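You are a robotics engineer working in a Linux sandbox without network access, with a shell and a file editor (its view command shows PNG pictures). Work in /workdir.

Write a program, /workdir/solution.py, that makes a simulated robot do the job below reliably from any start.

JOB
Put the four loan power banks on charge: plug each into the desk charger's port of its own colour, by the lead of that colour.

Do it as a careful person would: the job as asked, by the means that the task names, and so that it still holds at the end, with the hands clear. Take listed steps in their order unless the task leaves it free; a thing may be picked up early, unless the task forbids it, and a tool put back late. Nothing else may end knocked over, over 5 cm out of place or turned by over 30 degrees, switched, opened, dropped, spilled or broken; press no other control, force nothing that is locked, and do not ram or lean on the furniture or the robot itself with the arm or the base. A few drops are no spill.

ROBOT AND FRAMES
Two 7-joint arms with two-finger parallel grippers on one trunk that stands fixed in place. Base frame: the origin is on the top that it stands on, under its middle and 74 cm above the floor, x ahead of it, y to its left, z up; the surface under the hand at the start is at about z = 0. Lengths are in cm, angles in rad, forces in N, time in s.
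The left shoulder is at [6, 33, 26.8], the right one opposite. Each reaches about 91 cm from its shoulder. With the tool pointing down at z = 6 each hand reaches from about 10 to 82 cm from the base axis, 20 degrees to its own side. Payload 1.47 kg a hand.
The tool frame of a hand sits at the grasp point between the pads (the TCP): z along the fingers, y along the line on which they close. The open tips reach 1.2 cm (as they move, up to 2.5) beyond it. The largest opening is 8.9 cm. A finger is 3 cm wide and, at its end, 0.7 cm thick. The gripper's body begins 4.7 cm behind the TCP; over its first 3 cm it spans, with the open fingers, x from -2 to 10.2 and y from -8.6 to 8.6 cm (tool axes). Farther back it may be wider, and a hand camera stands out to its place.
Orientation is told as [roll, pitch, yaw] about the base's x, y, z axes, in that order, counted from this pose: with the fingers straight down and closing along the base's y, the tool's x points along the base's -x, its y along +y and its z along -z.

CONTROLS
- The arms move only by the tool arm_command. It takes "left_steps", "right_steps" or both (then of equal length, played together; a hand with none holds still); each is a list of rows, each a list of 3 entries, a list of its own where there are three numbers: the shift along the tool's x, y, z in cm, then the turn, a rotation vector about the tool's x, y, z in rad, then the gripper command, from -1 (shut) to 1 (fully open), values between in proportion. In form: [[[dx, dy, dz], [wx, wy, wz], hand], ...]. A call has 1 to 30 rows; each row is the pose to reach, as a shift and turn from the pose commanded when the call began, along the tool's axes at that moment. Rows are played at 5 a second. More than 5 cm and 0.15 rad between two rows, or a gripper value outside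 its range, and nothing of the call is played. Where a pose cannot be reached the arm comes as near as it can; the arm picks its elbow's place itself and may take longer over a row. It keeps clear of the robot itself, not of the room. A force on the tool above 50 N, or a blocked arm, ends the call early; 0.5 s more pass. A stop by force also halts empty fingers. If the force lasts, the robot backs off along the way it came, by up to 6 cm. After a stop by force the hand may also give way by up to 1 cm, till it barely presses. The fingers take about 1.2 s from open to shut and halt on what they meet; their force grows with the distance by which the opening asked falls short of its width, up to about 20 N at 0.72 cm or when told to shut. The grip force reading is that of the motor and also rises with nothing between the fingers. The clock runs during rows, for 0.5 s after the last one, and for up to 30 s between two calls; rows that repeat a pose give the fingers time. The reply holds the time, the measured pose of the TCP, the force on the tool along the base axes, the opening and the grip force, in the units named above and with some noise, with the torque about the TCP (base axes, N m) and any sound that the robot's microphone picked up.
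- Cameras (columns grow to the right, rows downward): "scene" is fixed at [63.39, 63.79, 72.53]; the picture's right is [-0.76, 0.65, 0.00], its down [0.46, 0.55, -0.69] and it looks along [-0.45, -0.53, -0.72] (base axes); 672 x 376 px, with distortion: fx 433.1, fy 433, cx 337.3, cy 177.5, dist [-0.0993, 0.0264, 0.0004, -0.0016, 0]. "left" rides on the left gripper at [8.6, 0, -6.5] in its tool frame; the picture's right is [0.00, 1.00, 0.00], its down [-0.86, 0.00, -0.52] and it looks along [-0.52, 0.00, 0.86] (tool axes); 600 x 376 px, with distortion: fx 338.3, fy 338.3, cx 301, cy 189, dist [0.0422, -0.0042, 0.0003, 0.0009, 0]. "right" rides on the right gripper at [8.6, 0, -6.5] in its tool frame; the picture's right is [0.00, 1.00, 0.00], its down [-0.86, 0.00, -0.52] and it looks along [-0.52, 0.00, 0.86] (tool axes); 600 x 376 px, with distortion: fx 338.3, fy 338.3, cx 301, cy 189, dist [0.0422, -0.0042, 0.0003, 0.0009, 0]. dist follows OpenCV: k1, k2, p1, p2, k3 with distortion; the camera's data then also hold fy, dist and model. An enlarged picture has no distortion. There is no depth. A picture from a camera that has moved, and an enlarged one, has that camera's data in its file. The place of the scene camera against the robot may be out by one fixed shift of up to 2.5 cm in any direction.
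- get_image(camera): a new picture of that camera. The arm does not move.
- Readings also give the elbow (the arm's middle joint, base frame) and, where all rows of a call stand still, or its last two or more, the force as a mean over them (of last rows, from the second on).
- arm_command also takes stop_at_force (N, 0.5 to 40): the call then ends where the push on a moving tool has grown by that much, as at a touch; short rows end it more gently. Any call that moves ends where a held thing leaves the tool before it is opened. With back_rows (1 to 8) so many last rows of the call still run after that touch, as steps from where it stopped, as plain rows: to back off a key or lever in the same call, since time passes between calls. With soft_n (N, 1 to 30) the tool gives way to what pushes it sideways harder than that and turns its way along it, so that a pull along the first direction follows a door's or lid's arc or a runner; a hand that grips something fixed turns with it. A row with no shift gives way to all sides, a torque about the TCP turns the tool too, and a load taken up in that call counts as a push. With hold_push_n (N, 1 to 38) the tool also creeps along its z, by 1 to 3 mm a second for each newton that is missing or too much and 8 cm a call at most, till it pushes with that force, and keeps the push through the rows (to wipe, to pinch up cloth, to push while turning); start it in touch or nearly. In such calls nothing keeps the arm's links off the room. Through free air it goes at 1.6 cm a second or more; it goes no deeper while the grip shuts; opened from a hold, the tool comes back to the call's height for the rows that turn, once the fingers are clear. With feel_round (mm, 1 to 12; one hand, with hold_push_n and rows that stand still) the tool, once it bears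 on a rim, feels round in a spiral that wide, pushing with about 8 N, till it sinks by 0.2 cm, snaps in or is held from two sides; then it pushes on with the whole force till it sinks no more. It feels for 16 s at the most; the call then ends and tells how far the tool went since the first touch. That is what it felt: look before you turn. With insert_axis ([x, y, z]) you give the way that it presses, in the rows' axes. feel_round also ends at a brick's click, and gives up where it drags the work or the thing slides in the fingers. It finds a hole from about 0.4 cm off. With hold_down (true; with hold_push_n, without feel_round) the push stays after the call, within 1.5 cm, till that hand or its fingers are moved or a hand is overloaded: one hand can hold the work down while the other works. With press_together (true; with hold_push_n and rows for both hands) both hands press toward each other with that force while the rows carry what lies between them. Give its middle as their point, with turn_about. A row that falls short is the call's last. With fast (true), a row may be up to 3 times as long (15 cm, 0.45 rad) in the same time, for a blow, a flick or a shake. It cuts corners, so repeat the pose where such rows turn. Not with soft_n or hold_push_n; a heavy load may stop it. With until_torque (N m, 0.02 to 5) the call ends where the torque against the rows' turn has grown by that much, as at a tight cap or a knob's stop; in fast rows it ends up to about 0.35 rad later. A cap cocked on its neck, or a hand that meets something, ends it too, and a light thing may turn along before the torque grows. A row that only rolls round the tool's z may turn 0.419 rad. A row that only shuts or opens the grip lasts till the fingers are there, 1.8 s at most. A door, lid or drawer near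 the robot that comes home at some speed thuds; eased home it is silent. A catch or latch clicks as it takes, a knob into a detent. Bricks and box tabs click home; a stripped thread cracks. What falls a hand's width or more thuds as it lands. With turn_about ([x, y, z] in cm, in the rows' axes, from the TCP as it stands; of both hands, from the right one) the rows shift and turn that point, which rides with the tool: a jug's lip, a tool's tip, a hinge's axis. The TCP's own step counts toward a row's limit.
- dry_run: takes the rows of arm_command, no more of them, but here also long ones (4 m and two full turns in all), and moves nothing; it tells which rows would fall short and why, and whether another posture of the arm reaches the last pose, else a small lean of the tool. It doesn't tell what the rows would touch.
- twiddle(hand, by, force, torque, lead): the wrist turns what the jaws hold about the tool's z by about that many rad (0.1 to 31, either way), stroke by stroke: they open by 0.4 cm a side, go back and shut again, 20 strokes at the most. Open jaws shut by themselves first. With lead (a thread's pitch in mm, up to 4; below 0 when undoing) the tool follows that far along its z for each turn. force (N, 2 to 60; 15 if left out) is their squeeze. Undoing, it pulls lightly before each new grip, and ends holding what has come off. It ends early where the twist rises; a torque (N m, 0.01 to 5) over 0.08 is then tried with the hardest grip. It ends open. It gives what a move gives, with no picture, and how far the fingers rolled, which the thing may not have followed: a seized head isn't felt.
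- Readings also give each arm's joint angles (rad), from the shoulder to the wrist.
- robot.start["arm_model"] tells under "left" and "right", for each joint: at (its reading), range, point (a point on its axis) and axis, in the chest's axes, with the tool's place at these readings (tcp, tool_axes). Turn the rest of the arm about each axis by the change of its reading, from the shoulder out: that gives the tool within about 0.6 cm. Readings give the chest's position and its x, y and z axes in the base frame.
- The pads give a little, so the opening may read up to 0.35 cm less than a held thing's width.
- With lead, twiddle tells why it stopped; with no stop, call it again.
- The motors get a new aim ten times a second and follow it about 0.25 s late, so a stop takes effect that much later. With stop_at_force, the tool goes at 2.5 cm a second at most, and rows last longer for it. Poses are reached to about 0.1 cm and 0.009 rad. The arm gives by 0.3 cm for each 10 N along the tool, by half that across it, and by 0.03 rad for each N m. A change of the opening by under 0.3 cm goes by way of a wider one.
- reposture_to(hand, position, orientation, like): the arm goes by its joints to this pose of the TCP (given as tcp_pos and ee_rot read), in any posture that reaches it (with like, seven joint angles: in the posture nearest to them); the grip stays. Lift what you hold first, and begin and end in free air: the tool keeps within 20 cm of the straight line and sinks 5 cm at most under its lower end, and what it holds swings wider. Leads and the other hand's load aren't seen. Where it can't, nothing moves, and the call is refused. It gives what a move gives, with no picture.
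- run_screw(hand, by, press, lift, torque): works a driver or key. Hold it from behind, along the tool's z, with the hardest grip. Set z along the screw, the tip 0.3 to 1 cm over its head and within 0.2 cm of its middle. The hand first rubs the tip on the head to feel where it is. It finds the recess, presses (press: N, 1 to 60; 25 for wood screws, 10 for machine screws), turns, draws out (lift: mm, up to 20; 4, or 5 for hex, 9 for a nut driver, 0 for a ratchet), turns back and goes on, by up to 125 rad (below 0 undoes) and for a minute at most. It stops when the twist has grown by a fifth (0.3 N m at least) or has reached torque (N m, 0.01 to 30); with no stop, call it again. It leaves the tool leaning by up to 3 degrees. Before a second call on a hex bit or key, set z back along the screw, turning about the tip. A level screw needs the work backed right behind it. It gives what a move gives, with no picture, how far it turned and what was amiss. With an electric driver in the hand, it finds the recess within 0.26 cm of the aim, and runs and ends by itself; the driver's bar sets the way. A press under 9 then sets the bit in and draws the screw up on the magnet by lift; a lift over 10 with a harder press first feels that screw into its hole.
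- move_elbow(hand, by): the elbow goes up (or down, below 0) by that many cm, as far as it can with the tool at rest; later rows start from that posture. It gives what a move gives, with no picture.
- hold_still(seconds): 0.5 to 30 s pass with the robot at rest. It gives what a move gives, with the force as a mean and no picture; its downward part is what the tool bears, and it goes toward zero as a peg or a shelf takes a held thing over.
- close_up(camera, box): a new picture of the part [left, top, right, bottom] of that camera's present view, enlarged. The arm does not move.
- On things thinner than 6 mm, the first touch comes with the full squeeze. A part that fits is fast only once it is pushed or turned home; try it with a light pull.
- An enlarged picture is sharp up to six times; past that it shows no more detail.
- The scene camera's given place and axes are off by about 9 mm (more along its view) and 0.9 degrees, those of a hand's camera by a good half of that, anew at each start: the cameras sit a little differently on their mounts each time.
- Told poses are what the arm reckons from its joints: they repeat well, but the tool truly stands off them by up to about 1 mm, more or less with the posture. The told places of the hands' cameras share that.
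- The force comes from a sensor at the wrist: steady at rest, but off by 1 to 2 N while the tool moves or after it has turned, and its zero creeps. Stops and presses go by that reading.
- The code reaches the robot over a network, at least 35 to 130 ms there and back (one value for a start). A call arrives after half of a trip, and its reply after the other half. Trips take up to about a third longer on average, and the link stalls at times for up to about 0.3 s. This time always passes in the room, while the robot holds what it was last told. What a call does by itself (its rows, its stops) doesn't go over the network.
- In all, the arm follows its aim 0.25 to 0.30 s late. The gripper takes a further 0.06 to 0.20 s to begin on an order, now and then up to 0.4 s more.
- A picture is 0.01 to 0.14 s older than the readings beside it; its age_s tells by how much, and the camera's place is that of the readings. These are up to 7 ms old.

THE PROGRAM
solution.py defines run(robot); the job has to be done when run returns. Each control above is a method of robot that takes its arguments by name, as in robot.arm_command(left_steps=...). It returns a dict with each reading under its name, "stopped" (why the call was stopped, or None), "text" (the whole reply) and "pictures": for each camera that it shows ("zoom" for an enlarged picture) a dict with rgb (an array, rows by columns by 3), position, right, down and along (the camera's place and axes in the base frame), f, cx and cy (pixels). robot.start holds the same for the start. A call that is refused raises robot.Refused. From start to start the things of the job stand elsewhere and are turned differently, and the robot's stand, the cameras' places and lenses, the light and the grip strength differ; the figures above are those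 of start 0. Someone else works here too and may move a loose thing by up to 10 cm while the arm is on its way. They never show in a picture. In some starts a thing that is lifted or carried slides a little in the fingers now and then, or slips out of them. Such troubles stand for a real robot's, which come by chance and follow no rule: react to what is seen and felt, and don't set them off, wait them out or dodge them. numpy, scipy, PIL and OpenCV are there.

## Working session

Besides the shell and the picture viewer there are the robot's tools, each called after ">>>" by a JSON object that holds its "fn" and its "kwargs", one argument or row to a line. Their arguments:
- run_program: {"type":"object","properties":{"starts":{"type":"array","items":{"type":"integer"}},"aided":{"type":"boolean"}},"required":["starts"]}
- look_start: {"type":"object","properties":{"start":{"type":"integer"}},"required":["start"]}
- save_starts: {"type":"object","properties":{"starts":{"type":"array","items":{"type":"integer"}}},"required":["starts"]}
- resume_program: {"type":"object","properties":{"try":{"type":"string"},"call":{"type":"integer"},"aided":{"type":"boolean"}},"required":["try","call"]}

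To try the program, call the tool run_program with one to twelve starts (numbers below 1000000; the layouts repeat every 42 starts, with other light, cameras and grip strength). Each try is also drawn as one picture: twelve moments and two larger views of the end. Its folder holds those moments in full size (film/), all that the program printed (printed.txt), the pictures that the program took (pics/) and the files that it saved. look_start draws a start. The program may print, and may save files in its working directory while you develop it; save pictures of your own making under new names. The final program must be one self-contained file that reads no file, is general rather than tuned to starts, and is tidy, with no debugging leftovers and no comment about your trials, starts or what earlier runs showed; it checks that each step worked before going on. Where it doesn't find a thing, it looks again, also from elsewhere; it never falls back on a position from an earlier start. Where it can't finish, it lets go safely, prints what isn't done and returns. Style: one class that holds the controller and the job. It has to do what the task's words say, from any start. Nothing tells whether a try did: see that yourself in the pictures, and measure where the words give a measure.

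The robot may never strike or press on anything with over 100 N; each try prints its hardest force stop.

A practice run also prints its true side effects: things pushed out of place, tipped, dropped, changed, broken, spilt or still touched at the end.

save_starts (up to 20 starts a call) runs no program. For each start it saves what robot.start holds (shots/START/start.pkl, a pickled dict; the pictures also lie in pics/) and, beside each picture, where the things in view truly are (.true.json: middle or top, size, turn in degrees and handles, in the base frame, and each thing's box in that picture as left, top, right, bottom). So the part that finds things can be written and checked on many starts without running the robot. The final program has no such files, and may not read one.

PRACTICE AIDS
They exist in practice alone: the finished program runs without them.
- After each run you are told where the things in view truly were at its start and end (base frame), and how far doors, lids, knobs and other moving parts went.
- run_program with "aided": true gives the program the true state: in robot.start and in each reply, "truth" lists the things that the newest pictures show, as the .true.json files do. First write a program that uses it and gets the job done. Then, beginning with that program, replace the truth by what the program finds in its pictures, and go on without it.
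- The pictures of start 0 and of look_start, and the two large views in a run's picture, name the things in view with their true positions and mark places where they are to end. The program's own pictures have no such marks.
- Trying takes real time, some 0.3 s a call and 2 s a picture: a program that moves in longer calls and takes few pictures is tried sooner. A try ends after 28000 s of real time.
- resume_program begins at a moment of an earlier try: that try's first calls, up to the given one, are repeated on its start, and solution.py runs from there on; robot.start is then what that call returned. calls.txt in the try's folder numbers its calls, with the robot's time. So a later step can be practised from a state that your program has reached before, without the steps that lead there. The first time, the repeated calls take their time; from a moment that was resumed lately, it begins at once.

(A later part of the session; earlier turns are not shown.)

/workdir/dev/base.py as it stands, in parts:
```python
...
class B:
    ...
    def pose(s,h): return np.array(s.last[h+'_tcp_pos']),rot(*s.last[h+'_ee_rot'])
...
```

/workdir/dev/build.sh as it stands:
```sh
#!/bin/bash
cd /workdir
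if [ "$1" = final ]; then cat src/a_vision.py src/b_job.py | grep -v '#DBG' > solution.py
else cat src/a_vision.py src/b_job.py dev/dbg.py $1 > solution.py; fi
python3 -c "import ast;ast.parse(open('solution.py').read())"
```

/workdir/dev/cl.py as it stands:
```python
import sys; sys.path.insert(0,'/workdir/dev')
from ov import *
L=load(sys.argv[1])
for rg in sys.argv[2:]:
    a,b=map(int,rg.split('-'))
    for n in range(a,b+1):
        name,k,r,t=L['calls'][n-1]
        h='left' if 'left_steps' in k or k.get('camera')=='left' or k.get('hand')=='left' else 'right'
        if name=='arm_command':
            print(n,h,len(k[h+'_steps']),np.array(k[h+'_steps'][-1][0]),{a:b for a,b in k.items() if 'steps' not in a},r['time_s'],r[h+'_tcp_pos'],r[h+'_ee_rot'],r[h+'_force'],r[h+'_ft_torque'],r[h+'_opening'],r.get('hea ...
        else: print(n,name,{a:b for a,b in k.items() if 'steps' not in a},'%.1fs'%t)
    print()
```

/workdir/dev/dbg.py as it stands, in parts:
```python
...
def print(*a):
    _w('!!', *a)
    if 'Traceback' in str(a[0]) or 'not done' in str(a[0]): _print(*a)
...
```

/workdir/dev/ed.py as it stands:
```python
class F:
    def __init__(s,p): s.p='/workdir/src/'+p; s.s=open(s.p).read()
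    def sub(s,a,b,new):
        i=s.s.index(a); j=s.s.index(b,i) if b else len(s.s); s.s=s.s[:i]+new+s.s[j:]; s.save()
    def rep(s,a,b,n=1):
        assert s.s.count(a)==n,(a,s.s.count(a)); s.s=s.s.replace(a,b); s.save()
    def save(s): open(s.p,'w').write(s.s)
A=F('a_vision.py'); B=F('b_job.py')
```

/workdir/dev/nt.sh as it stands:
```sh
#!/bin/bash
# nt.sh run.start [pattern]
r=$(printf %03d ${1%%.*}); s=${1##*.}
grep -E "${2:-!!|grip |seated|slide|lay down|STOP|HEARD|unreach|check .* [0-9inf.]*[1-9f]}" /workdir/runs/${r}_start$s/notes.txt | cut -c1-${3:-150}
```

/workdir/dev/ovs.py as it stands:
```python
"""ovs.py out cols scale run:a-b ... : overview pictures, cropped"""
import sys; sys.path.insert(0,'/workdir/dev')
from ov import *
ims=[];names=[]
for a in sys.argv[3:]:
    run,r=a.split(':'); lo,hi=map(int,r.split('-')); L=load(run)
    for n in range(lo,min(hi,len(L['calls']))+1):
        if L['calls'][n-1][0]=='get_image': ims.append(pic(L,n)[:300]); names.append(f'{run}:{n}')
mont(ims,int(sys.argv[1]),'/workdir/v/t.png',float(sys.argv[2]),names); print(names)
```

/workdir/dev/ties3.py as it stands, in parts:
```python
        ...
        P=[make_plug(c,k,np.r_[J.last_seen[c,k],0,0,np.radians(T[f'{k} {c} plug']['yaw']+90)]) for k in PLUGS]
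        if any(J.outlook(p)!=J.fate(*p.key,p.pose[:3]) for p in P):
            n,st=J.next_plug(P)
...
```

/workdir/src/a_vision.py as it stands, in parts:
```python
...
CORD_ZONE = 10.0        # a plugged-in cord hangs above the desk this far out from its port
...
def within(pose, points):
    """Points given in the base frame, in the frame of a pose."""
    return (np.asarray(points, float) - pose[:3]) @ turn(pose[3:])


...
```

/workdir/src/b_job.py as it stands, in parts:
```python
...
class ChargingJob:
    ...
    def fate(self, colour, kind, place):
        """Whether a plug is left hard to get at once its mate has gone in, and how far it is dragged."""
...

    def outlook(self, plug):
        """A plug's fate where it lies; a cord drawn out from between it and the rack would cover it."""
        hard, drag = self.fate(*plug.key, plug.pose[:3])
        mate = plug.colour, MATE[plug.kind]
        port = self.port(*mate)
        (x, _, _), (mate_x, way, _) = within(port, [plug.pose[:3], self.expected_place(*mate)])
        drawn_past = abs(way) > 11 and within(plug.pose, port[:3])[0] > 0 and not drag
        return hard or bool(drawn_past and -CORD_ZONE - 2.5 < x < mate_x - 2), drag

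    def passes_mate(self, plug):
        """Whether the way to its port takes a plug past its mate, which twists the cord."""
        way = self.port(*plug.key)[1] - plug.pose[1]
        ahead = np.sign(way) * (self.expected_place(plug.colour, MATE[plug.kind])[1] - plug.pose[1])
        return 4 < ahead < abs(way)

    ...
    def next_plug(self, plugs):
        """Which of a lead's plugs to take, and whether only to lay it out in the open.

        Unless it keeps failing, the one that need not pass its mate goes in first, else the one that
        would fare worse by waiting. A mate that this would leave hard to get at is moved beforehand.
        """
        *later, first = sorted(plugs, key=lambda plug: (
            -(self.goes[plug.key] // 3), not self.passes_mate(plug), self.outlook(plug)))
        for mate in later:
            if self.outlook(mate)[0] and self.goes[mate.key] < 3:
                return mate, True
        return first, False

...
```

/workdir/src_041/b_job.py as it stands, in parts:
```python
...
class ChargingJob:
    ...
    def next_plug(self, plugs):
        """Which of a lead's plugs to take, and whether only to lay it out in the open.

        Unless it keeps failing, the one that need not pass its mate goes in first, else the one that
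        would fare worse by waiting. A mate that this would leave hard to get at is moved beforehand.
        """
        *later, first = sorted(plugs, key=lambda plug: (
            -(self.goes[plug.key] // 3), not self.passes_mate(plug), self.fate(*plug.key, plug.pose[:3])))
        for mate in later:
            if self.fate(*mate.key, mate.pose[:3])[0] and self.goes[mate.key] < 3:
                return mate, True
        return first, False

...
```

>>> {"fn": "run_program", "kwargs": {
  "starts": [4,46,9,387,13,55,29,449,31,150223,76,84076],
  "aided": true
}}

```text
start 4: the program ran to its end; ended at 451 s after 344 calls; force stops 0; side effects: none; picture: runs/044_start4/film.png
truly, at the start (base frame, cm): blue charging lead middle [31.7, 45.3, 0.2]; wide blue plug middle [42.7, 40.4, 0.5], turned -128.0 degrees; small blue plug middle [38.8, 35.8, 0.4], turned -128.0 degrees; red charging lead middle [34.1, -6.4, 0.2]; wide red plug middle [30.2, 1.8, 0.5], turned 37.0 degrees; small red plug middle [35.1, 5.3, 0.4], turned 37.0 degrees; yellow charging lead middle [33.2, -18.5, 0.2]; wide yellow plug middle [32.8, -30.5, 0.5], turned 163.0 degrees; small yellow plug middle [27.1, -28.6, 0.4], turned 163.0 degrees; green charging lead middle [25.7, -36.5, 0.2]; wide green plug middle [38.5, -36.1, 0.5], turned -122.0 degrees; small green plug middle [35.2, -41.2, 0.4], turned -122.0 degrees
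truly, at the end (base frame, cm): blue charging lead middle [30.3, -15.1, 1.9]; wide blue plug middle [41.8, -10.1, 4.2], turned -90.0 degrees; small blue plug middle [41.6, -19.5, 4.2], turned -90.0 degrees; red charging lead middle [35.6, 5.5, 2.1]; wide red plug middle [41.8, -3.3, 4.2], turned -90.0 degrees; small red plug middle [41.6, 18.5, 4.2], turned -90.0 degrees; yellow charging lead middle [32.0, 4.9, 2.1]; wide yellow plug middle [41.8, 0.1, 4.2], turned -90.0 degrees; small yellow plug middle [41.6, 9.5, 4.2], turned -90.0 degrees; green charging lead middle [30.8, -19.5, 1.7]; wide green plug middle [41.8, -6.7, 4.2], turned -90.0 degrees; small green plug middle [41.6, -28.5, 4.2], turned -90.0 degrees
seated 8 real 653 cpu 17

start 46: the program ran to its end; ended at 454 s after 344 calls; force stops 0; side effects: none; picture: runs/044_start46/film.png
truly, at the start (base frame, cm): blue charging lead middle [31.7, 45.3, 0.2]; wide blue plug middle [42.7, 40.4, 0.5], turned -128.0 degrees; small blue plug middle [38.8, 35.8, 0.4], turned -128.0 degrees; red charging lead middle [34.1, -6.4, 0.2]; wide red plug middle [30.2, 1.8, 0.5], turned 37.0 degrees; small red plug middle [35.1, 5.3, 0.4], turned 37.0 degrees; yellow charging lead middle [33.2, -18.5, 0.2]; wide yellow plug middle [32.8, -30.5, 0.5], turned 163.0 degrees; small yellow plug middle [27.1, -28.6, 0.4], turned 163.0 degrees; green charging lead middle [25.7, -36.5, 0.2]; wide green plug middle [38.5, -36.1, 0.5], turned -122.0 degrees; small green plug middle [35.2, -41.2, 0.4], turned -122.0 degrees
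truly, at the end (base frame, cm): blue charging lead middle [30.3, -15.1, 1.9]; wide blue plug middle [41.8, -10.1, 4.2], turned -90.0 degrees; small blue plug middle [41.6, -19.5, 4.2], turned -90.0 degrees; red charging lead middle [35.6, 5.5, 2.1]; wide red plug middle [41.8, -3.3, 4.2], turned -90.0 degrees; small red plug middle [41.6, 18.5, 4.2], turned -90.0 degrees; yellow charging lead middle [32.4, 6.0, 2.1]; wide yellow plug middle [41.8, 0.1, 4.2], turned -90.0 degrees; small yellow plug middle [41.6, 9.5, 4.2], turned -90.0 degrees; green charging lead middle [30.8, -19.5, 1.7]; wide green plug middle [41.8, -6.7, 4.2], turned -90.0 degrees; small green plug middle [41.6, -28.5, 4.2], turned -90.0 degrees
seated 8 real 633 cpu 18

start 9: the program ran to its end; ended at 517 s after 421 calls; force stops 0; side effects: none; picture: runs/044_start9/film.png
truly, at the start (base frame, cm): blue charging lead middle [42.2, 36.4, 0.2]; wide blue plug middle [52.4, 42.0, 0.5], turned -70.0 degrees; small blue plug middle [54.4, 36.3, 0.4], turned -70.0 degrees; red charging lead middle [34.0, -2.5, 0.2]; wide red plug middle [30.8, 5.6, 0.5], turned 35.0 degrees; small red plug middle [35.8, 9.0, 0.4], turned 35.0 degrees; yellow charging lead middle [36.8, -14.3, 0.2]; wide yellow plug middle [37.4, -27.0, 0.5], turned 147.0 degrees; small yellow plug middle [32.4, -23.7, 0.4], turned 147.0 degrees; green charging lead middle [33.0, -37.3, 0.2]; wide green plug middle [43.8, -32.1, 0.5], turned -79.0 degrees; small green plug middle [44.7, -38.0, 0.4], turned -79.0 degrees
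truly, at the end (base frame, cm): blue charging lead middle [30.3, -9.2, 1.8]; wide blue plug middle [41.8, -5.1, 4.2], turned -90.0 degrees; small blue plug middle [41.6, -14.5, 4.2], turned -90.0 degrees; red charging lead middle [35.6, 10.5, 2.0]; wide red plug middle [41.8, 1.7, 4.2], turned -90.0 degrees; small red plug middle [41.6, 23.5, 4.2], turned -90.0 degrees; yellow charging lead middle [32.5, 9.5, 2.1]; wide yellow plug middle [41.8, 5.1, 4.2], turned -90.0 degrees; small yellow plug middle [41.6, 14.5, 4.2], turned -90.0 degrees; green charging lead middle [30.7, -12.4, 1.6]; wide green plug middle [41.8, -1.7, 4.2], turned -90.0 degrees; small green plug middle [41.6, -23.5, 4.2], turned -90.0 degrees
seated 8 real 714 cpu 22

start 387: the program ran to its end; ended at 485 s after 397 calls; force stops 0; side effects: none; picture: runs/044_start387/film.png
truly, at the start (base frame, cm): blue charging lead middle [42.2, 36.4, 0.2]; wide blue plug middle [52.4, 42.0, 0.5], turned -70.0 degrees; small blue plug middle [54.3, 36.3, 0.4], turned -70.0 degrees; red charging lead middle [34.0, -2.5, 0.2]; wide red plug middle [30.8, 5.6, 0.5], turned 35.0 degrees; small red plug middle [35.8, 9.0, 0.4], turned 35.0 degrees; yellow charging lead middle [36.8, -14.2, 0.2]; wide yellow plug middle [37.4, -27.0, 0.5], turned 147.0 degrees; small yellow plug middle [32.4, -23.7, 0.4], turned 147.0 degrees; green charging lead middle [33.0, -37.3, 0.2]; wide green plug middle [43.8, -32.1, 0.5], turned -79.0 degrees; small green plug middle [44.8, -38.0, 0.4], turned -79.0 degrees
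truly, at the end (base frame, cm): blue charging lead middle [30.3, -9.2, 1.8]; wide blue plug middle [41.8, -5.1, 4.2], turned -90.0 degrees; small blue plug middle [41.6, -14.5, 4.2], turned -90.0 degrees; red charging lead middle [35.5, 10.5, 2.0]; wide red plug middle [41.8, 1.7, 4.2], turned -90.0 degrees; small red plug middle [41.6, 23.5, 4.2], turned -90.0 degrees; yellow charging lead middle [32.5, 9.5, 2.1]; wide yellow plug middle [41.8, 5.1, 4.2], turned -90.0 degrees; small yellow plug middle [41.6, 14.5, 4.2], turned -90.0 degrees; green charging lead middle [30.7, -12.8, 1.6]; wide green plug middle [41.8, -1.7, 4.2], turned -90.0 degrees; small green plug middle [41.6, -23.5, 4.2], turned -90.0 degrees
seated 8 real 676 cpu 19

start 13: the program ran to its end; ended at 357 s after 308 calls; force stops 0; side effects: none; picture: runs/044_start13/film.png
truly, at the start (base frame, cm): blue charging lead middle [23.7, 35.2, 0.2]; wide blue plug middle [34.9, 31.0, 0.5], turned -125.0 degrees; small blue plug middle [31.3, 26.2, 0.4], turned -125.0 degrees; red charging lead middle [32.3, -4.7, 0.4]; wide red plug middle [30.5, 8.1, 0.5], turned -3.0 degrees; small red plug middle [36.3, 5.5, 0.5], turned -6.0 degrees; yellow charging lead middle [32.3, -5.4, 0.4]; wide yellow plug middle [35.3, -17.0, 0.5], turned -176.0 degrees; small yellow plug middle [29.1, -16.7, 0.5], turned 177.0 degrees; green charging lead middle [23.5, -48.4, 0.2]; wide green plug middle [35.3, -46.8, 0.5], turned -97.0 degrees; small green plug middle [34.5, -52.7, 0.4], turned -97.0 degrees
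truly, at the end (base frame, cm): blue charging lead middle [30.2, -14.4, 1.8]; wide blue plug middle [41.8, -10.1, 4.2], turned -90.0 degrees; small blue plug middle [41.6, -19.5, 4.2], turned -90.0 degrees; red charging lead middle [35.1, 6.0, 2.5]; wide red plug middle [41.8, -3.3, 4.2], turned -90.0 degrees; small red plug middle [41.6, 18.5, 4.2], turned -90.0 degrees; yellow charging lead middle [37.3, 3.1, 2.3]; wide yellow plug middle [41.8, 0.1, 4.2], turned -90.0 degrees; small yellow plug middle [41.6, 9.5, 4.2], turned -90.0 degrees; green charging lead middle [30.7, -17.5, 1.7]; wide green plug middle [41.8, -6.7, 4.2], turned -90.0 degrees; small green plug middle [41.6, -28.5, 4.2], turned -90.0 degrees
seated 8 real 497 cpu 14

start 55: the program ran to its end; ended at 346 s after 307 calls; force stops 0; side effects: none; picture: runs/044_start55/film.png
truly, at the start (base frame, cm): blue charging lead middle [23.7, 35.2, 0.2]; wide blue plug middle [34.9, 31.0, 0.5], turned -125.0 degrees; small blue plug middle [31.3, 26.2, 0.4], turned -125.0 degrees; red charging lead middle [32.3, -4.7, 0.4]; wide red plug middle [30.5, 8.1, 0.5], turned -3.0 degrees; small red plug middle [36.3, 5.5, 0.5], turned -6.0 degrees; yellow charging lead middle [32.3, -5.4, 0.4]; wide yellow plug middle [35.3, -17.0, 0.5], turned -176.0 degrees; small yellow plug middle [29.1, -16.7, 0.5], turned 177.0 degrees; green charging lead middle [23.5, -48.4, 0.2]; wide green plug middle [35.3, -46.8, 0.5], turned -97.0 degrees; small green plug middle [34.5, -52.7, 0.4], turned -97.0 degrees
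truly, at the end (base frame, cm): blue charging lead middle [30.2, -14.4, 1.8]; wide blue plug middle [41.8, -10.1, 4.2], turned -90.0 degrees; small blue plug middle [41.6, -19.5, 4.2], turned -90.0 degrees; red charging lead middle [35.1, 6.0, 2.5]; wide red plug middle [41.8, -3.3, 4.2], turned -90.0 degrees; small red plug middle [41.6, 18.5, 4.2], turned -90.0 degrees; yellow charging lead middle [37.2, 2.9, 2.3]; wide yellow plug middle [41.8, 0.1, 4.2], turned -90.0 degrees; small yellow plug middle [41.6, 9.5, 4.2], turned -90.0 degrees; green charging lead middle [30.7, -17.5, 1.6]; wide green plug middle [41.8, -6.7, 4.2], turned -90.0 degrees; small green plug middle [41.6, -28.5, 4.2], turned -90.0 degrees
seated 8 real 492 cpu 15

start 29: the program ran to its end; ended at 498 s after 407 calls; force stops 0; side effects: none; picture: runs/044_start29/film.png
truly, at the start (base frame, cm): blue charging lead middle [42.0, 36.7, 0.2]; wide blue plug middle [49.7, 45.9, 0.5], turned -55.0 degrees; small blue plug middle [53.0, 40.9, 0.4], turned -55.0 degrees; red charging lead middle [33.2, -2.4, 0.2]; wide red plug middle [34.1, 9.5, 0.5], turned -19.0 degrees; small red plug middle [39.7, 7.4, 0.4], turned -19.0 degrees; yellow charging lead middle [36.3, -15.6, 0.2]; wide yellow plug middle [38.7, -27.9, 0.5], turned 176.0 degrees; small yellow plug middle [32.7, -27.3, 0.4], turned 176.0 degrees; green charging lead middle [33.2, -39.2, 0.2]; wide green plug middle [44.3, -43.5, 0.5], turned -126.0 degrees; small green plug middle [40.7, -48.3, 0.4], turned -126.0 degrees
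truly, at the end (base frame, cm): blue charging lead middle [30.3, -10.2, 1.8]; wide blue plug middle [41.8, -5.1, 4.2], turned -90.0 degrees; small blue plug middle [41.6, -14.5, 4.2], turned -90.0 degrees; red charging lead middle [33.5, 9.7, 2.7]; wide red plug middle [41.8, 1.7, 4.2], turned -90.0 degrees; small red plug middle [41.6, 23.5, 4.2], turned -90.0 degrees; yellow charging lead middle [31.7, 10.4, 2.1]; wide yellow plug middle [41.8, 5.1, 4.2], turned -90.0 degrees; small yellow plug middle [41.6, 14.5, 4.2], turned -90.0 degrees; green charging lead middle [30.7, -12.6, 1.6]; wide green plug middle [41.8, -1.7, 4.2], turned -90.0 degrees; small green plug middle [41.6, -23.5, 4.2], turned -90.0 degrees
seated 8 real 672 cpu 20

start 449: the program ran to its end; ended at 512 s after 419 calls; force stops 0; side effects: none; picture: runs/044_start449/film.png
truly, at the start (base frame, cm): blue charging lead middle [42.0, 36.7, 0.2]; wide blue plug middle [49.7, 45.9, 0.5], turned -55.0 degrees; small blue plug middle [53.0, 40.9, 0.4], turned -55.0 degrees; red charging lead middle [33.2, -2.4, 0.2]; wide red plug middle [34.1, 9.5, 0.5], turned -19.0 degrees; small red plug middle [39.7, 7.4, 0.4], turned -19.0 degrees; yellow charging lead middle [36.3, -15.6, 0.2]; wide yellow plug middle [38.7, -27.9, 0.5], turned 176.0 degrees; small yellow plug middle [32.7, -27.3, 0.4], turned 176.0 degrees; green charging lead middle [33.2, -39.2, 0.2]; wide green plug middle [44.3, -43.5, 0.5], turned -126.0 degrees; small green plug middle [40.7, -48.3, 0.4], turned -126.0 degrees
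truly, at the end (base frame, cm): blue charging lead middle [30.2, -9.9, 1.8]; wide blue plug middle [41.8, -5.1, 4.2], turned -90.0 degrees; red charging lead middle [33.5, 9.7, 2.7]; wide red plug middle [41.8, 1.7, 4.2], turned -90.0 degrees; small red plug middle [41.6, 23.5, 4.2], turned -90.0 degrees; yellow charging lead middle [31.7, 10.5, 2.0]; wide yellow plug middle [41.8, 5.1, 4.2], turned -90.0 degrees; small yellow plug middle [41.6, 14.5, 4.2], turned -90.0 degrees; green charging lead middle [30.7, -12.6, 1.6]; wide green plug middle [41.8, -1.7, 4.2], turned -90.0 degrees; small green plug middle [41.6, -23.5, 4.2], turned -90.0 degrees
seated 8 real 671 cpu 22

start 31: the program ran to its end; ended at 431 s after 366 calls; force stops 0; side effects: none; picture: runs/044_start31/film.png
truly, at the start (base frame, cm): blue charging lead middle [43.7, 32.3, 0.2]; wide blue plug middle [55.1, 35.7, 0.5], turned -88.0 degrees; small blue plug middle [55.2, 29.7, 0.4], turned -88.0 degrees; red charging lead middle [30.7, -3.5, 0.2]; wide red plug middle [34.0, 8.0, 0.5], turned -31.0 degrees; small red plug middle [39.1, 4.8, 0.4], turned -31.0 degrees; yellow charging lead middle [41.4, -7.3, 4.0]; wide yellow plug middle [38.3, -18.3, 0.5], turned 144.0 degrees; small yellow plug middle [33.6, -14.6, 0.4], turned 144.0 degrees; green charging lead middle [31.1, -53.1, 0.2]; wide green plug middle [41.9, -48.0, 0.5], turned -79.0 degrees; small green plug middle [42.8, -53.9, 0.4], turned -79.0 degrees
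truly, at the end (base frame, cm): blue charging lead middle [30.3, -15.1, 1.8]; wide blue plug middle [41.8, -10.1, 4.2], turned -90.0 degrees; small blue plug middle [41.6, -19.5, 4.2], turned -90.0 degrees; red charging lead middle [36.8, 6.5, 1.8]; wide red plug middle [41.8, -3.3, 4.2], turned -90.0 degrees; small red plug middle [41.6, 18.5, 4.2], turned -90.0 degrees; yellow charging lead middle [37.7, 7.8, 2.8]; wide yellow plug middle [41.8, 0.1, 4.2], turned -90.0 degrees; small yellow plug middle [41.6, 9.5, 4.2], turned -90.0 degrees; green charging lead middle [30.7, -17.5, 1.6]; wide green plug middle [41.8, -6.7, 4.2], turned -90.0 degrees; small green plug middle [41.6, -28.5, 4.2], turned -90.0 degrees
seated 8 real 604 cpu 19

start 150223: the program ran to its end; ended at 544 s after 421 calls; force stops 0; side effects: none; picture: runs/044_start150223/film.png
truly, at the start (base frame, cm): blue charging lead middle [43.7, 32.3, 0.2]; wide blue plug middle [55.1, 35.7, 0.5], turned -88.0 degrees; small blue plug middle [55.2, 29.7, 0.4], turned -88.0 degrees; red charging lead middle [30.7, -3.5, 0.2]; wide red plug middle [34.0, 8.0, 0.5], turned -31.0 degrees; small red plug middle [39.1, 4.8, 0.4], turned -31.0 degrees; yellow charging lead middle [41.4, -7.3, 4.0]; wide yellow plug middle [38.3, -18.3, 0.5], turned 144.0 degrees; small yellow plug middle [33.6, -14.6, 0.4], turned 144.0 degrees; green charging lead middle [31.1, -53.1, 0.2]; wide green plug middle [41.9, -48.0, 0.5], turned -79.0 degrees; small green plug middle [42.8, -53.9, 0.4], turned -79.0 degrees
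truly, at the end (base frame, cm): blue charging lead middle [30.2, -15.5, 1.8]; wide blue plug middle [41.8, -10.1, 4.2], turned -90.0 degrees; small blue plug middle [41.6, -19.5, 4.2], turned -90.0 degrees; red charging lead middle [37.0, 6.6, 1.8]; wide red plug middle [41.8, -3.3, 4.2], turned -90.0 degrees; small red plug middle [41.6, 18.5, 4.2], turned -90.0 degrees; yellow charging lead middle [37.9, 7.8, 2.8]; wide yellow plug middle [41.8, 0.1, 4.2], turned -90.0 degrees; small yellow plug middle [41.6, 9.5, 4.2], turned -90.0 degrees; green charging lead middle [30.7, -17.5, 1.7]; wide green plug middle [41.8, -6.7, 4.2], turned -90.0 degrees; small green plug middle [41.6, -28.5, 4.2], turned -90.0 degrees
seated 8 real 724 cpu 21

start 76: the program ran to its end; ended at 504 s after 398 calls; force stops 0; side effects: none; picture: runs/044_start76/film.png
truly, at the start (base frame, cm): blue charging lead middle [41.2, 45.2, 0.2]; wide blue plug middle [52.9, 42.5, 0.5], turned -117.0 degrees; small blue plug middle [49.9, 37.2, 0.4], turned -118.0 degrees; red charging lead middle [33.0, 2.3, 0.2]; wide red plug middle [31.8, 9.4, 0.5], turned 27.0 degrees; small red plug middle [37.2, 12.0, 0.4], turned 27.0 degrees; yellow charging lead middle [25.3, -7.1, 0.2]; wide yellow plug middle [31.2, -17.5, 0.5], turned -165.0 degrees; small yellow plug middle [25.3, -18.9, 0.4], turned -165.0 degrees; green charging lead middle [32.9, -41.2, 0.2]; wide green plug middle [44.3, -37.5, 0.5], turned -87.0 degrees; small green plug middle [44.5, -43.5, 0.4], turned -87.0 degrees
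truly, at the end (base frame, cm): blue charging lead middle [30.3, -10.2, 1.8]; wide blue plug middle [41.8, -5.1, 4.2], turned -90.0 degrees; small blue plug middle [41.6, -14.5, 4.2], turned -90.0 degrees; red charging lead middle [33.6, 16.2, 2.4]; wide red plug middle [41.8, 1.7, 4.2], turned -90.0 degrees; small red plug middle [41.6, 23.5, 4.2], turned -90.0 degrees; yellow charging lead middle [32.5, 11.2, 2.1]; wide yellow plug middle [41.8, 5.1, 4.2], turned -90.0 degrees; small yellow plug middle [41.6, 14.5, 4.2], turned -90.0 degrees; green charging lead middle [30.7, -12.5, 1.6]; wide green plug middle [41.8, -1.7, 4.2], turned -90.0 degrees; small green plug middle [41.6, -23.5, 4.2], turned -90.0 degrees
seated 8 real 718 cpu 19

start 84076: the program ran to its end; ended at 531 s after 410 calls; force stops 0; side effects: none; picture: runs/044_start84076/film.png
truly, at the start (base frame, cm): blue charging lead middle [41.2, 45.1, 0.2]; wide blue plug middle [52.9, 42.5, 0.5], turned -118.0 degrees; small blue plug middle [50.0, 37.2, 0.4], turned -118.0 degrees; red charging lead middle [33.0, 2.3, 0.2]; wide red plug middle [31.8, 9.4, 0.5], turned 27.0 degrees; small red plug middle [37.2, 12.0, 0.4], turned 27.0 degrees; yellow charging lead middle [25.3, -7.1, 0.2]; wide yellow plug middle [31.2, -17.5, 0.5], turned -165.0 degrees; small yellow plug middle [25.3, -18.9, 0.4], turned -165.0 degrees; green charging lead middle [32.9, -41.3, 0.2]; wide green plug middle [44.3, -37.5, 0.5], turned -87.0 degrees; small green plug middle [44.5, -43.5, 0.4], turned -87.0 degrees
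truly, at the end (base frame, cm): blue charging lead middle [30.3, -10.2, 1.8]; wide blue plug middle [41.8, -5.1, 4.2], turned -90.0 degrees; small blue plug middle [41.6, -14.5, 4.2], turned -90.0 degrees; red charging lead middle [35.4, 13.5, 2.0]; wide red plug middle [41.8, 1.7, 4.2], turned -90.0 degrees; small red plug middle [41.6, 23.5, 4.2], turned -90.0 degrees; yellow charging lead middle [32.2, 10.7, 2.2]; wide yellow plug middle [41.8, 5.1, 4.2], turned -90.0 degrees; small yellow plug middle [41.6, 14.5, 4.2], turned -90.0 degrees; green charging lead middle [30.7, -12.4, 1.6]; wide green plug middle [41.8, -1.7, 4.2], turned -90.0 degrees; small green plug middle [41.6, -23.5, 4.2], turned -90.0 degrees
seated 8 real 760 cpu 20
```

```bash
cd /workdir; python3 dev/story.py 44 | sed -E 's/ (lean|r|z|h|m)-?[0-9.]+//g' | cut -c1-700
```

```text
044_start13 356s: rw | rs | ys | yw | gw | 223:gs R x0.8 o1.24 IN | bs | bw
start150223 544s: rw | 103:rs L x2.1 o1.25 LAY | rs | ys | yw | 220:gs R x0.8 o1.29 LAY | gw | 279:gs R x0.8 o1.25 IN | 305:bw L x0.8 o1.58 LAY | 332:bw L x0.8 o1.58 LAY | 365:bs L x0.8 o1.25 IN | bw
044_start29 498s: 71:rw L x0.8 o1.59 LAY | 80:slide rs | rs | rw | 149:slide yw | yw | ys | 234:gs R x0.8 o1.26 LAY | gw | 293:gs R x0.8 o1.29 IN | 319:bw L x0.8 o1.59 LAY | bs | bw
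044_start31 431s: rw | rs | ys | yw | 193:gs R x0.8 o1.27 LAY | gw | gs | 278:bw L x0.8 o1.6 LAY | 311:bs L x0.8 o1.25 IN | bw
44_start387 485s: rw | rs | yw | ys | 195:gs R x0.8 o1.23 LAY | 222:gw R x2.0 o1.6 LAY | gs | gw | 309:bw L x0.8 o1.6 LAY | 342:bs L x0.8 o1.27 IN | bw
/044_start4 450s: rw | rs | yw | ys | gw | 230:gs R x0.8 o1.28 IN | 256:bw L x0.8 o1.59 LAY | bs | bw
44_start449 512s: 71:rw L x0.8 o1.59 LAY | 80:slide rs | rs | rw | 159:slide yw | yw | ys | 246:gs R x0.8 o1.27 LAY | gw | gs | 331:bw L x0.8 o1.59 LAY | 364:bs L x0.8 o1.27 IN | bw
044_start46 454s: rw | rs | yw | ys | gw | gs | 256:bw L x0.8 o1.6 LAY | bs | bw
044_start55 346s: rw | rs | ys | yw | gw | 222:gs R x0.8 o1.25 IN | 252:bs R x0.8 o1.28 IN | bw
044_start76 504s: rw | 82:slide rs | 108:TUG | 113:rs L x3.6 o0.29 LAY | rs | yw | 201:ys R x0.8 o1.27 IN | 226:gs R x0.8 o1.24 LAY | gw | 284:gs R x0.8 o1.27 IN | 310:bw L x0.8 o1.6 LAY | 343:bs L x0.8 o1.27 IN | bw
_start84076 531s: rw | 83:slide rs | 109:TUG | 114:rs L x3.5 o0.29 LAY | rs | yw | ys | 235:gs R x0.8 o1.28 LAY | gw | gs | 321:bw L x0.8 o1.61 LAY | bs | bw
/044_start9 517s: rw | 104:rs L x0.8 o1.29 <attempt red failed: the left hand did not get through: stopped in row 12> | 106:rs L x0.8 LAY | rs | yw | ys | 222:gs R x0.8 o1.24 LAY | 249:gw R x2.0 o1.61 LAY | gw | 307:gs R x0.8 o1.29 IN | 333:bw L x0.8 o1.61 LAY | bs | bw
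```

```bash
cd /workdir && python3 dev/ovs.py 4 0.7 44.76:50-150 44.9:75-150 | tail -1; python3 dev/cl.py 44.9 100-110 | cut -c1-220; dev/nt.sh 44.449 "check blue small" 200
```

```text
['44.76:51', '44.76:81', '44.76:90', '44.76:105', '44.76:108', '44.76:120', '44.76:150', '44.9:81', '44.9:113', '44.9:142']
100 left 2 [0. 0. 0.] {} 103.7 [36.35, 7.97, 2.95] [0.003, 0.003, 1.985] [0.2, -0.3, 0.5] [0.0, 0.01, 0.01] 1.68   2.3s
101 left 5 [-0.006  0.002  0.333] {'stop_at_force': 3} 105.0 [36.38, 7.95, 2.9] [0.003, 0.003, 1.985] [0.1, -0.4, 0.7] [0.01, 0.0, 0.0] 1.68  stopped in row 4 (left hand): the force on the tool changed  2.4s
102 left 2 [ 0.006  0.    -0.06 ] {} 106.0 [36.37, 7.96, 2.92] [0.003, 0.003, 1.985] [0.1, -0.1, 0.7] [-0.03, 0.0, 0.0] 1.68   2.4s
103 left 2 [0. 0. 0.] {} 107.7 [36.37, 7.95, 2.93] [0.003, 0.003, 1.985] [0.0, -0.5, 0.4] [0.01, 0.01, 0.0] 1.29   3.7s
104 left 19 [-13.801  -7.181  -3.802] {'stop_at_force': 6.0} 114.5 [36.91, 16.83, 8.68] [0.0, 0.009, 0.836] [-5.0, 1.9, 1.5] [-0.29, -0.77, 0.0] 1.29  stopped in row 12 (left hand): the force on the tool changed 13.9s
105 left 1 [0. 0. 0.] {} 115.4 [36.92, 16.83, 8.7] [0.0, 0.009, 0.838] [-5.2, 1.7, 1.5] [-0.26, -0.79, 0.01] 1.29   1.5s
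106 left 6 [ 4.961  5.517 -0.017] {'stop_at_force': 6.0} 119.2 [29.55, 16.85, 8.71] [0.0, 0.0, 0.838] [0.1, -0.1, -0.1] [0.01, -0.01, 0.01] 1.29   6.9s
107 left 11 [0.   0.   4.98] {'stop_at_force': 5} 122.0 [29.54, 16.81, 3.76] [0.0, 0.0, 0.838] [-0.2, 0.2, 0.2] [-0.02, -0.04, 0.0] 1.24   5.6s
108 left 8 [0.   0.   1.24] {'stop_at_force': 3} 124.0 [29.6, 16.77, 2.93] [0.0, 0.0, 0.838] [-0.2, -0.2, 0.7] [0.06, 0.02, 0.0] 1.24  stopped in row 7 (left hand): the force on the tool changed  3.5s
109 left 2 [0. 0. 0.] {} 125.3 [29.55, 16.84, 2.92] [0.0, 0.0, 0.838] [-0.1, -0.3, -0.2] [0.03, -0.02, 0.0] 2.07   2.0s
110 left 9 [  0.25  -0.   -13.07] {} 127.7 [29.34, 16.66, 16.0] [0.0, 0.0, 0.838] [0.1, -0.3, 0.0] [0.04, 0.02, 0.0] 2.07   2.5s

[418 509s] check blue small 0.0 [ 0.043 -0.043 -0.024  0.01  -0.006] 0.036
[418 509s] check blue small 0.0 [ 0.043 -0.043 -0.024  0.01  -0.006] 0.036
```

View /workdir/v/t.png

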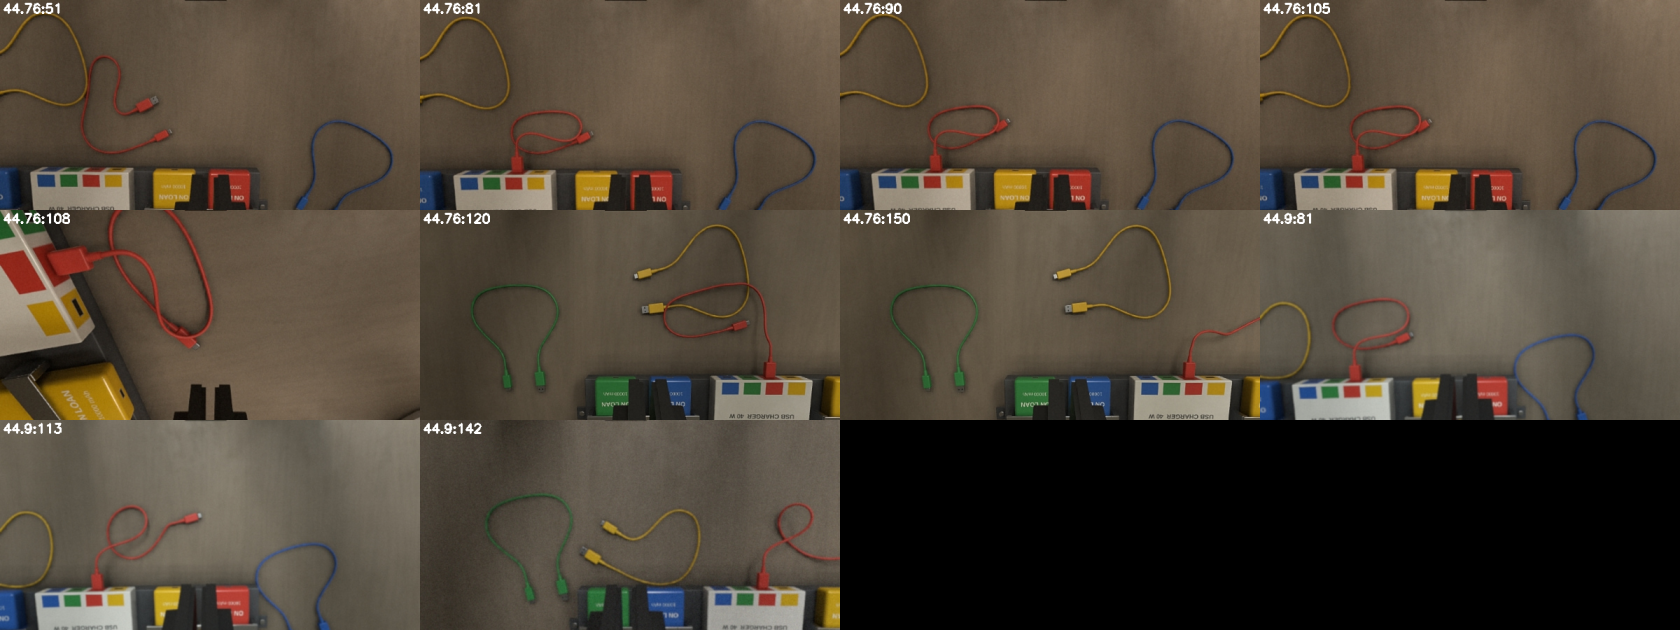

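```bash
cd /workdir && cp -r src src_044 && PYTHONPATH=dev python3 - <<'E'
from ed import *
B.sub('''    def outlook(self, plug):''','''    def passes_mate(self, plug):''','''    def covers_mate(self, plug, mate):
        """Whether a plug's cord, drawn out from between the rack and its mate, comes to lie on that mate."""
        port = self.port(*plug.key)
        (x, way, _), (mate_x, _, _) = within(port, [plug.pose[:3], mate.pose[:3]])
        return abs(way) > 11 and within(plug.pose, port[:3])[0] > 0 and -CORD_ZONE - 2.5 < mate_x < x - 2

''')
B.rep('''not self.passes_mate(plug), self.outlook(plug)))''','''not self.passes_mate(plug), self.fate(*plug.key, plug.pose[:3])))''')
B.rep('''            if self.outlook(mate)[0] and self.goes[mate.key] < 3:
''','''            hard = self.fate(*mate.key, mate.pose[:3])[0] or self.covers_mate(first, mate)
            if hard and self.goes[mate.key] < 3:
''')
s=open('/workdir/dev/ties3.py').read()
s=s[:s.index('        if any(J.outlook')]+'''        a=J.next_plug(P); cm=J.covers_mate; J.covers_mate=lambda *a:False; b=J.next_plug(P); del J.covers_mate
        if a[1]!=b[1]: print(lay,c,a[0].kind,a[1])
'''
open('/workdir/dev/ties3.py','w').write(s)
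E
python3 dev/ties3.py; dev/build.sh
```

```text
4 red wide True
9 red wide True
13 red wide True
29 red wide True
31 red wide True
34 red wide True
```

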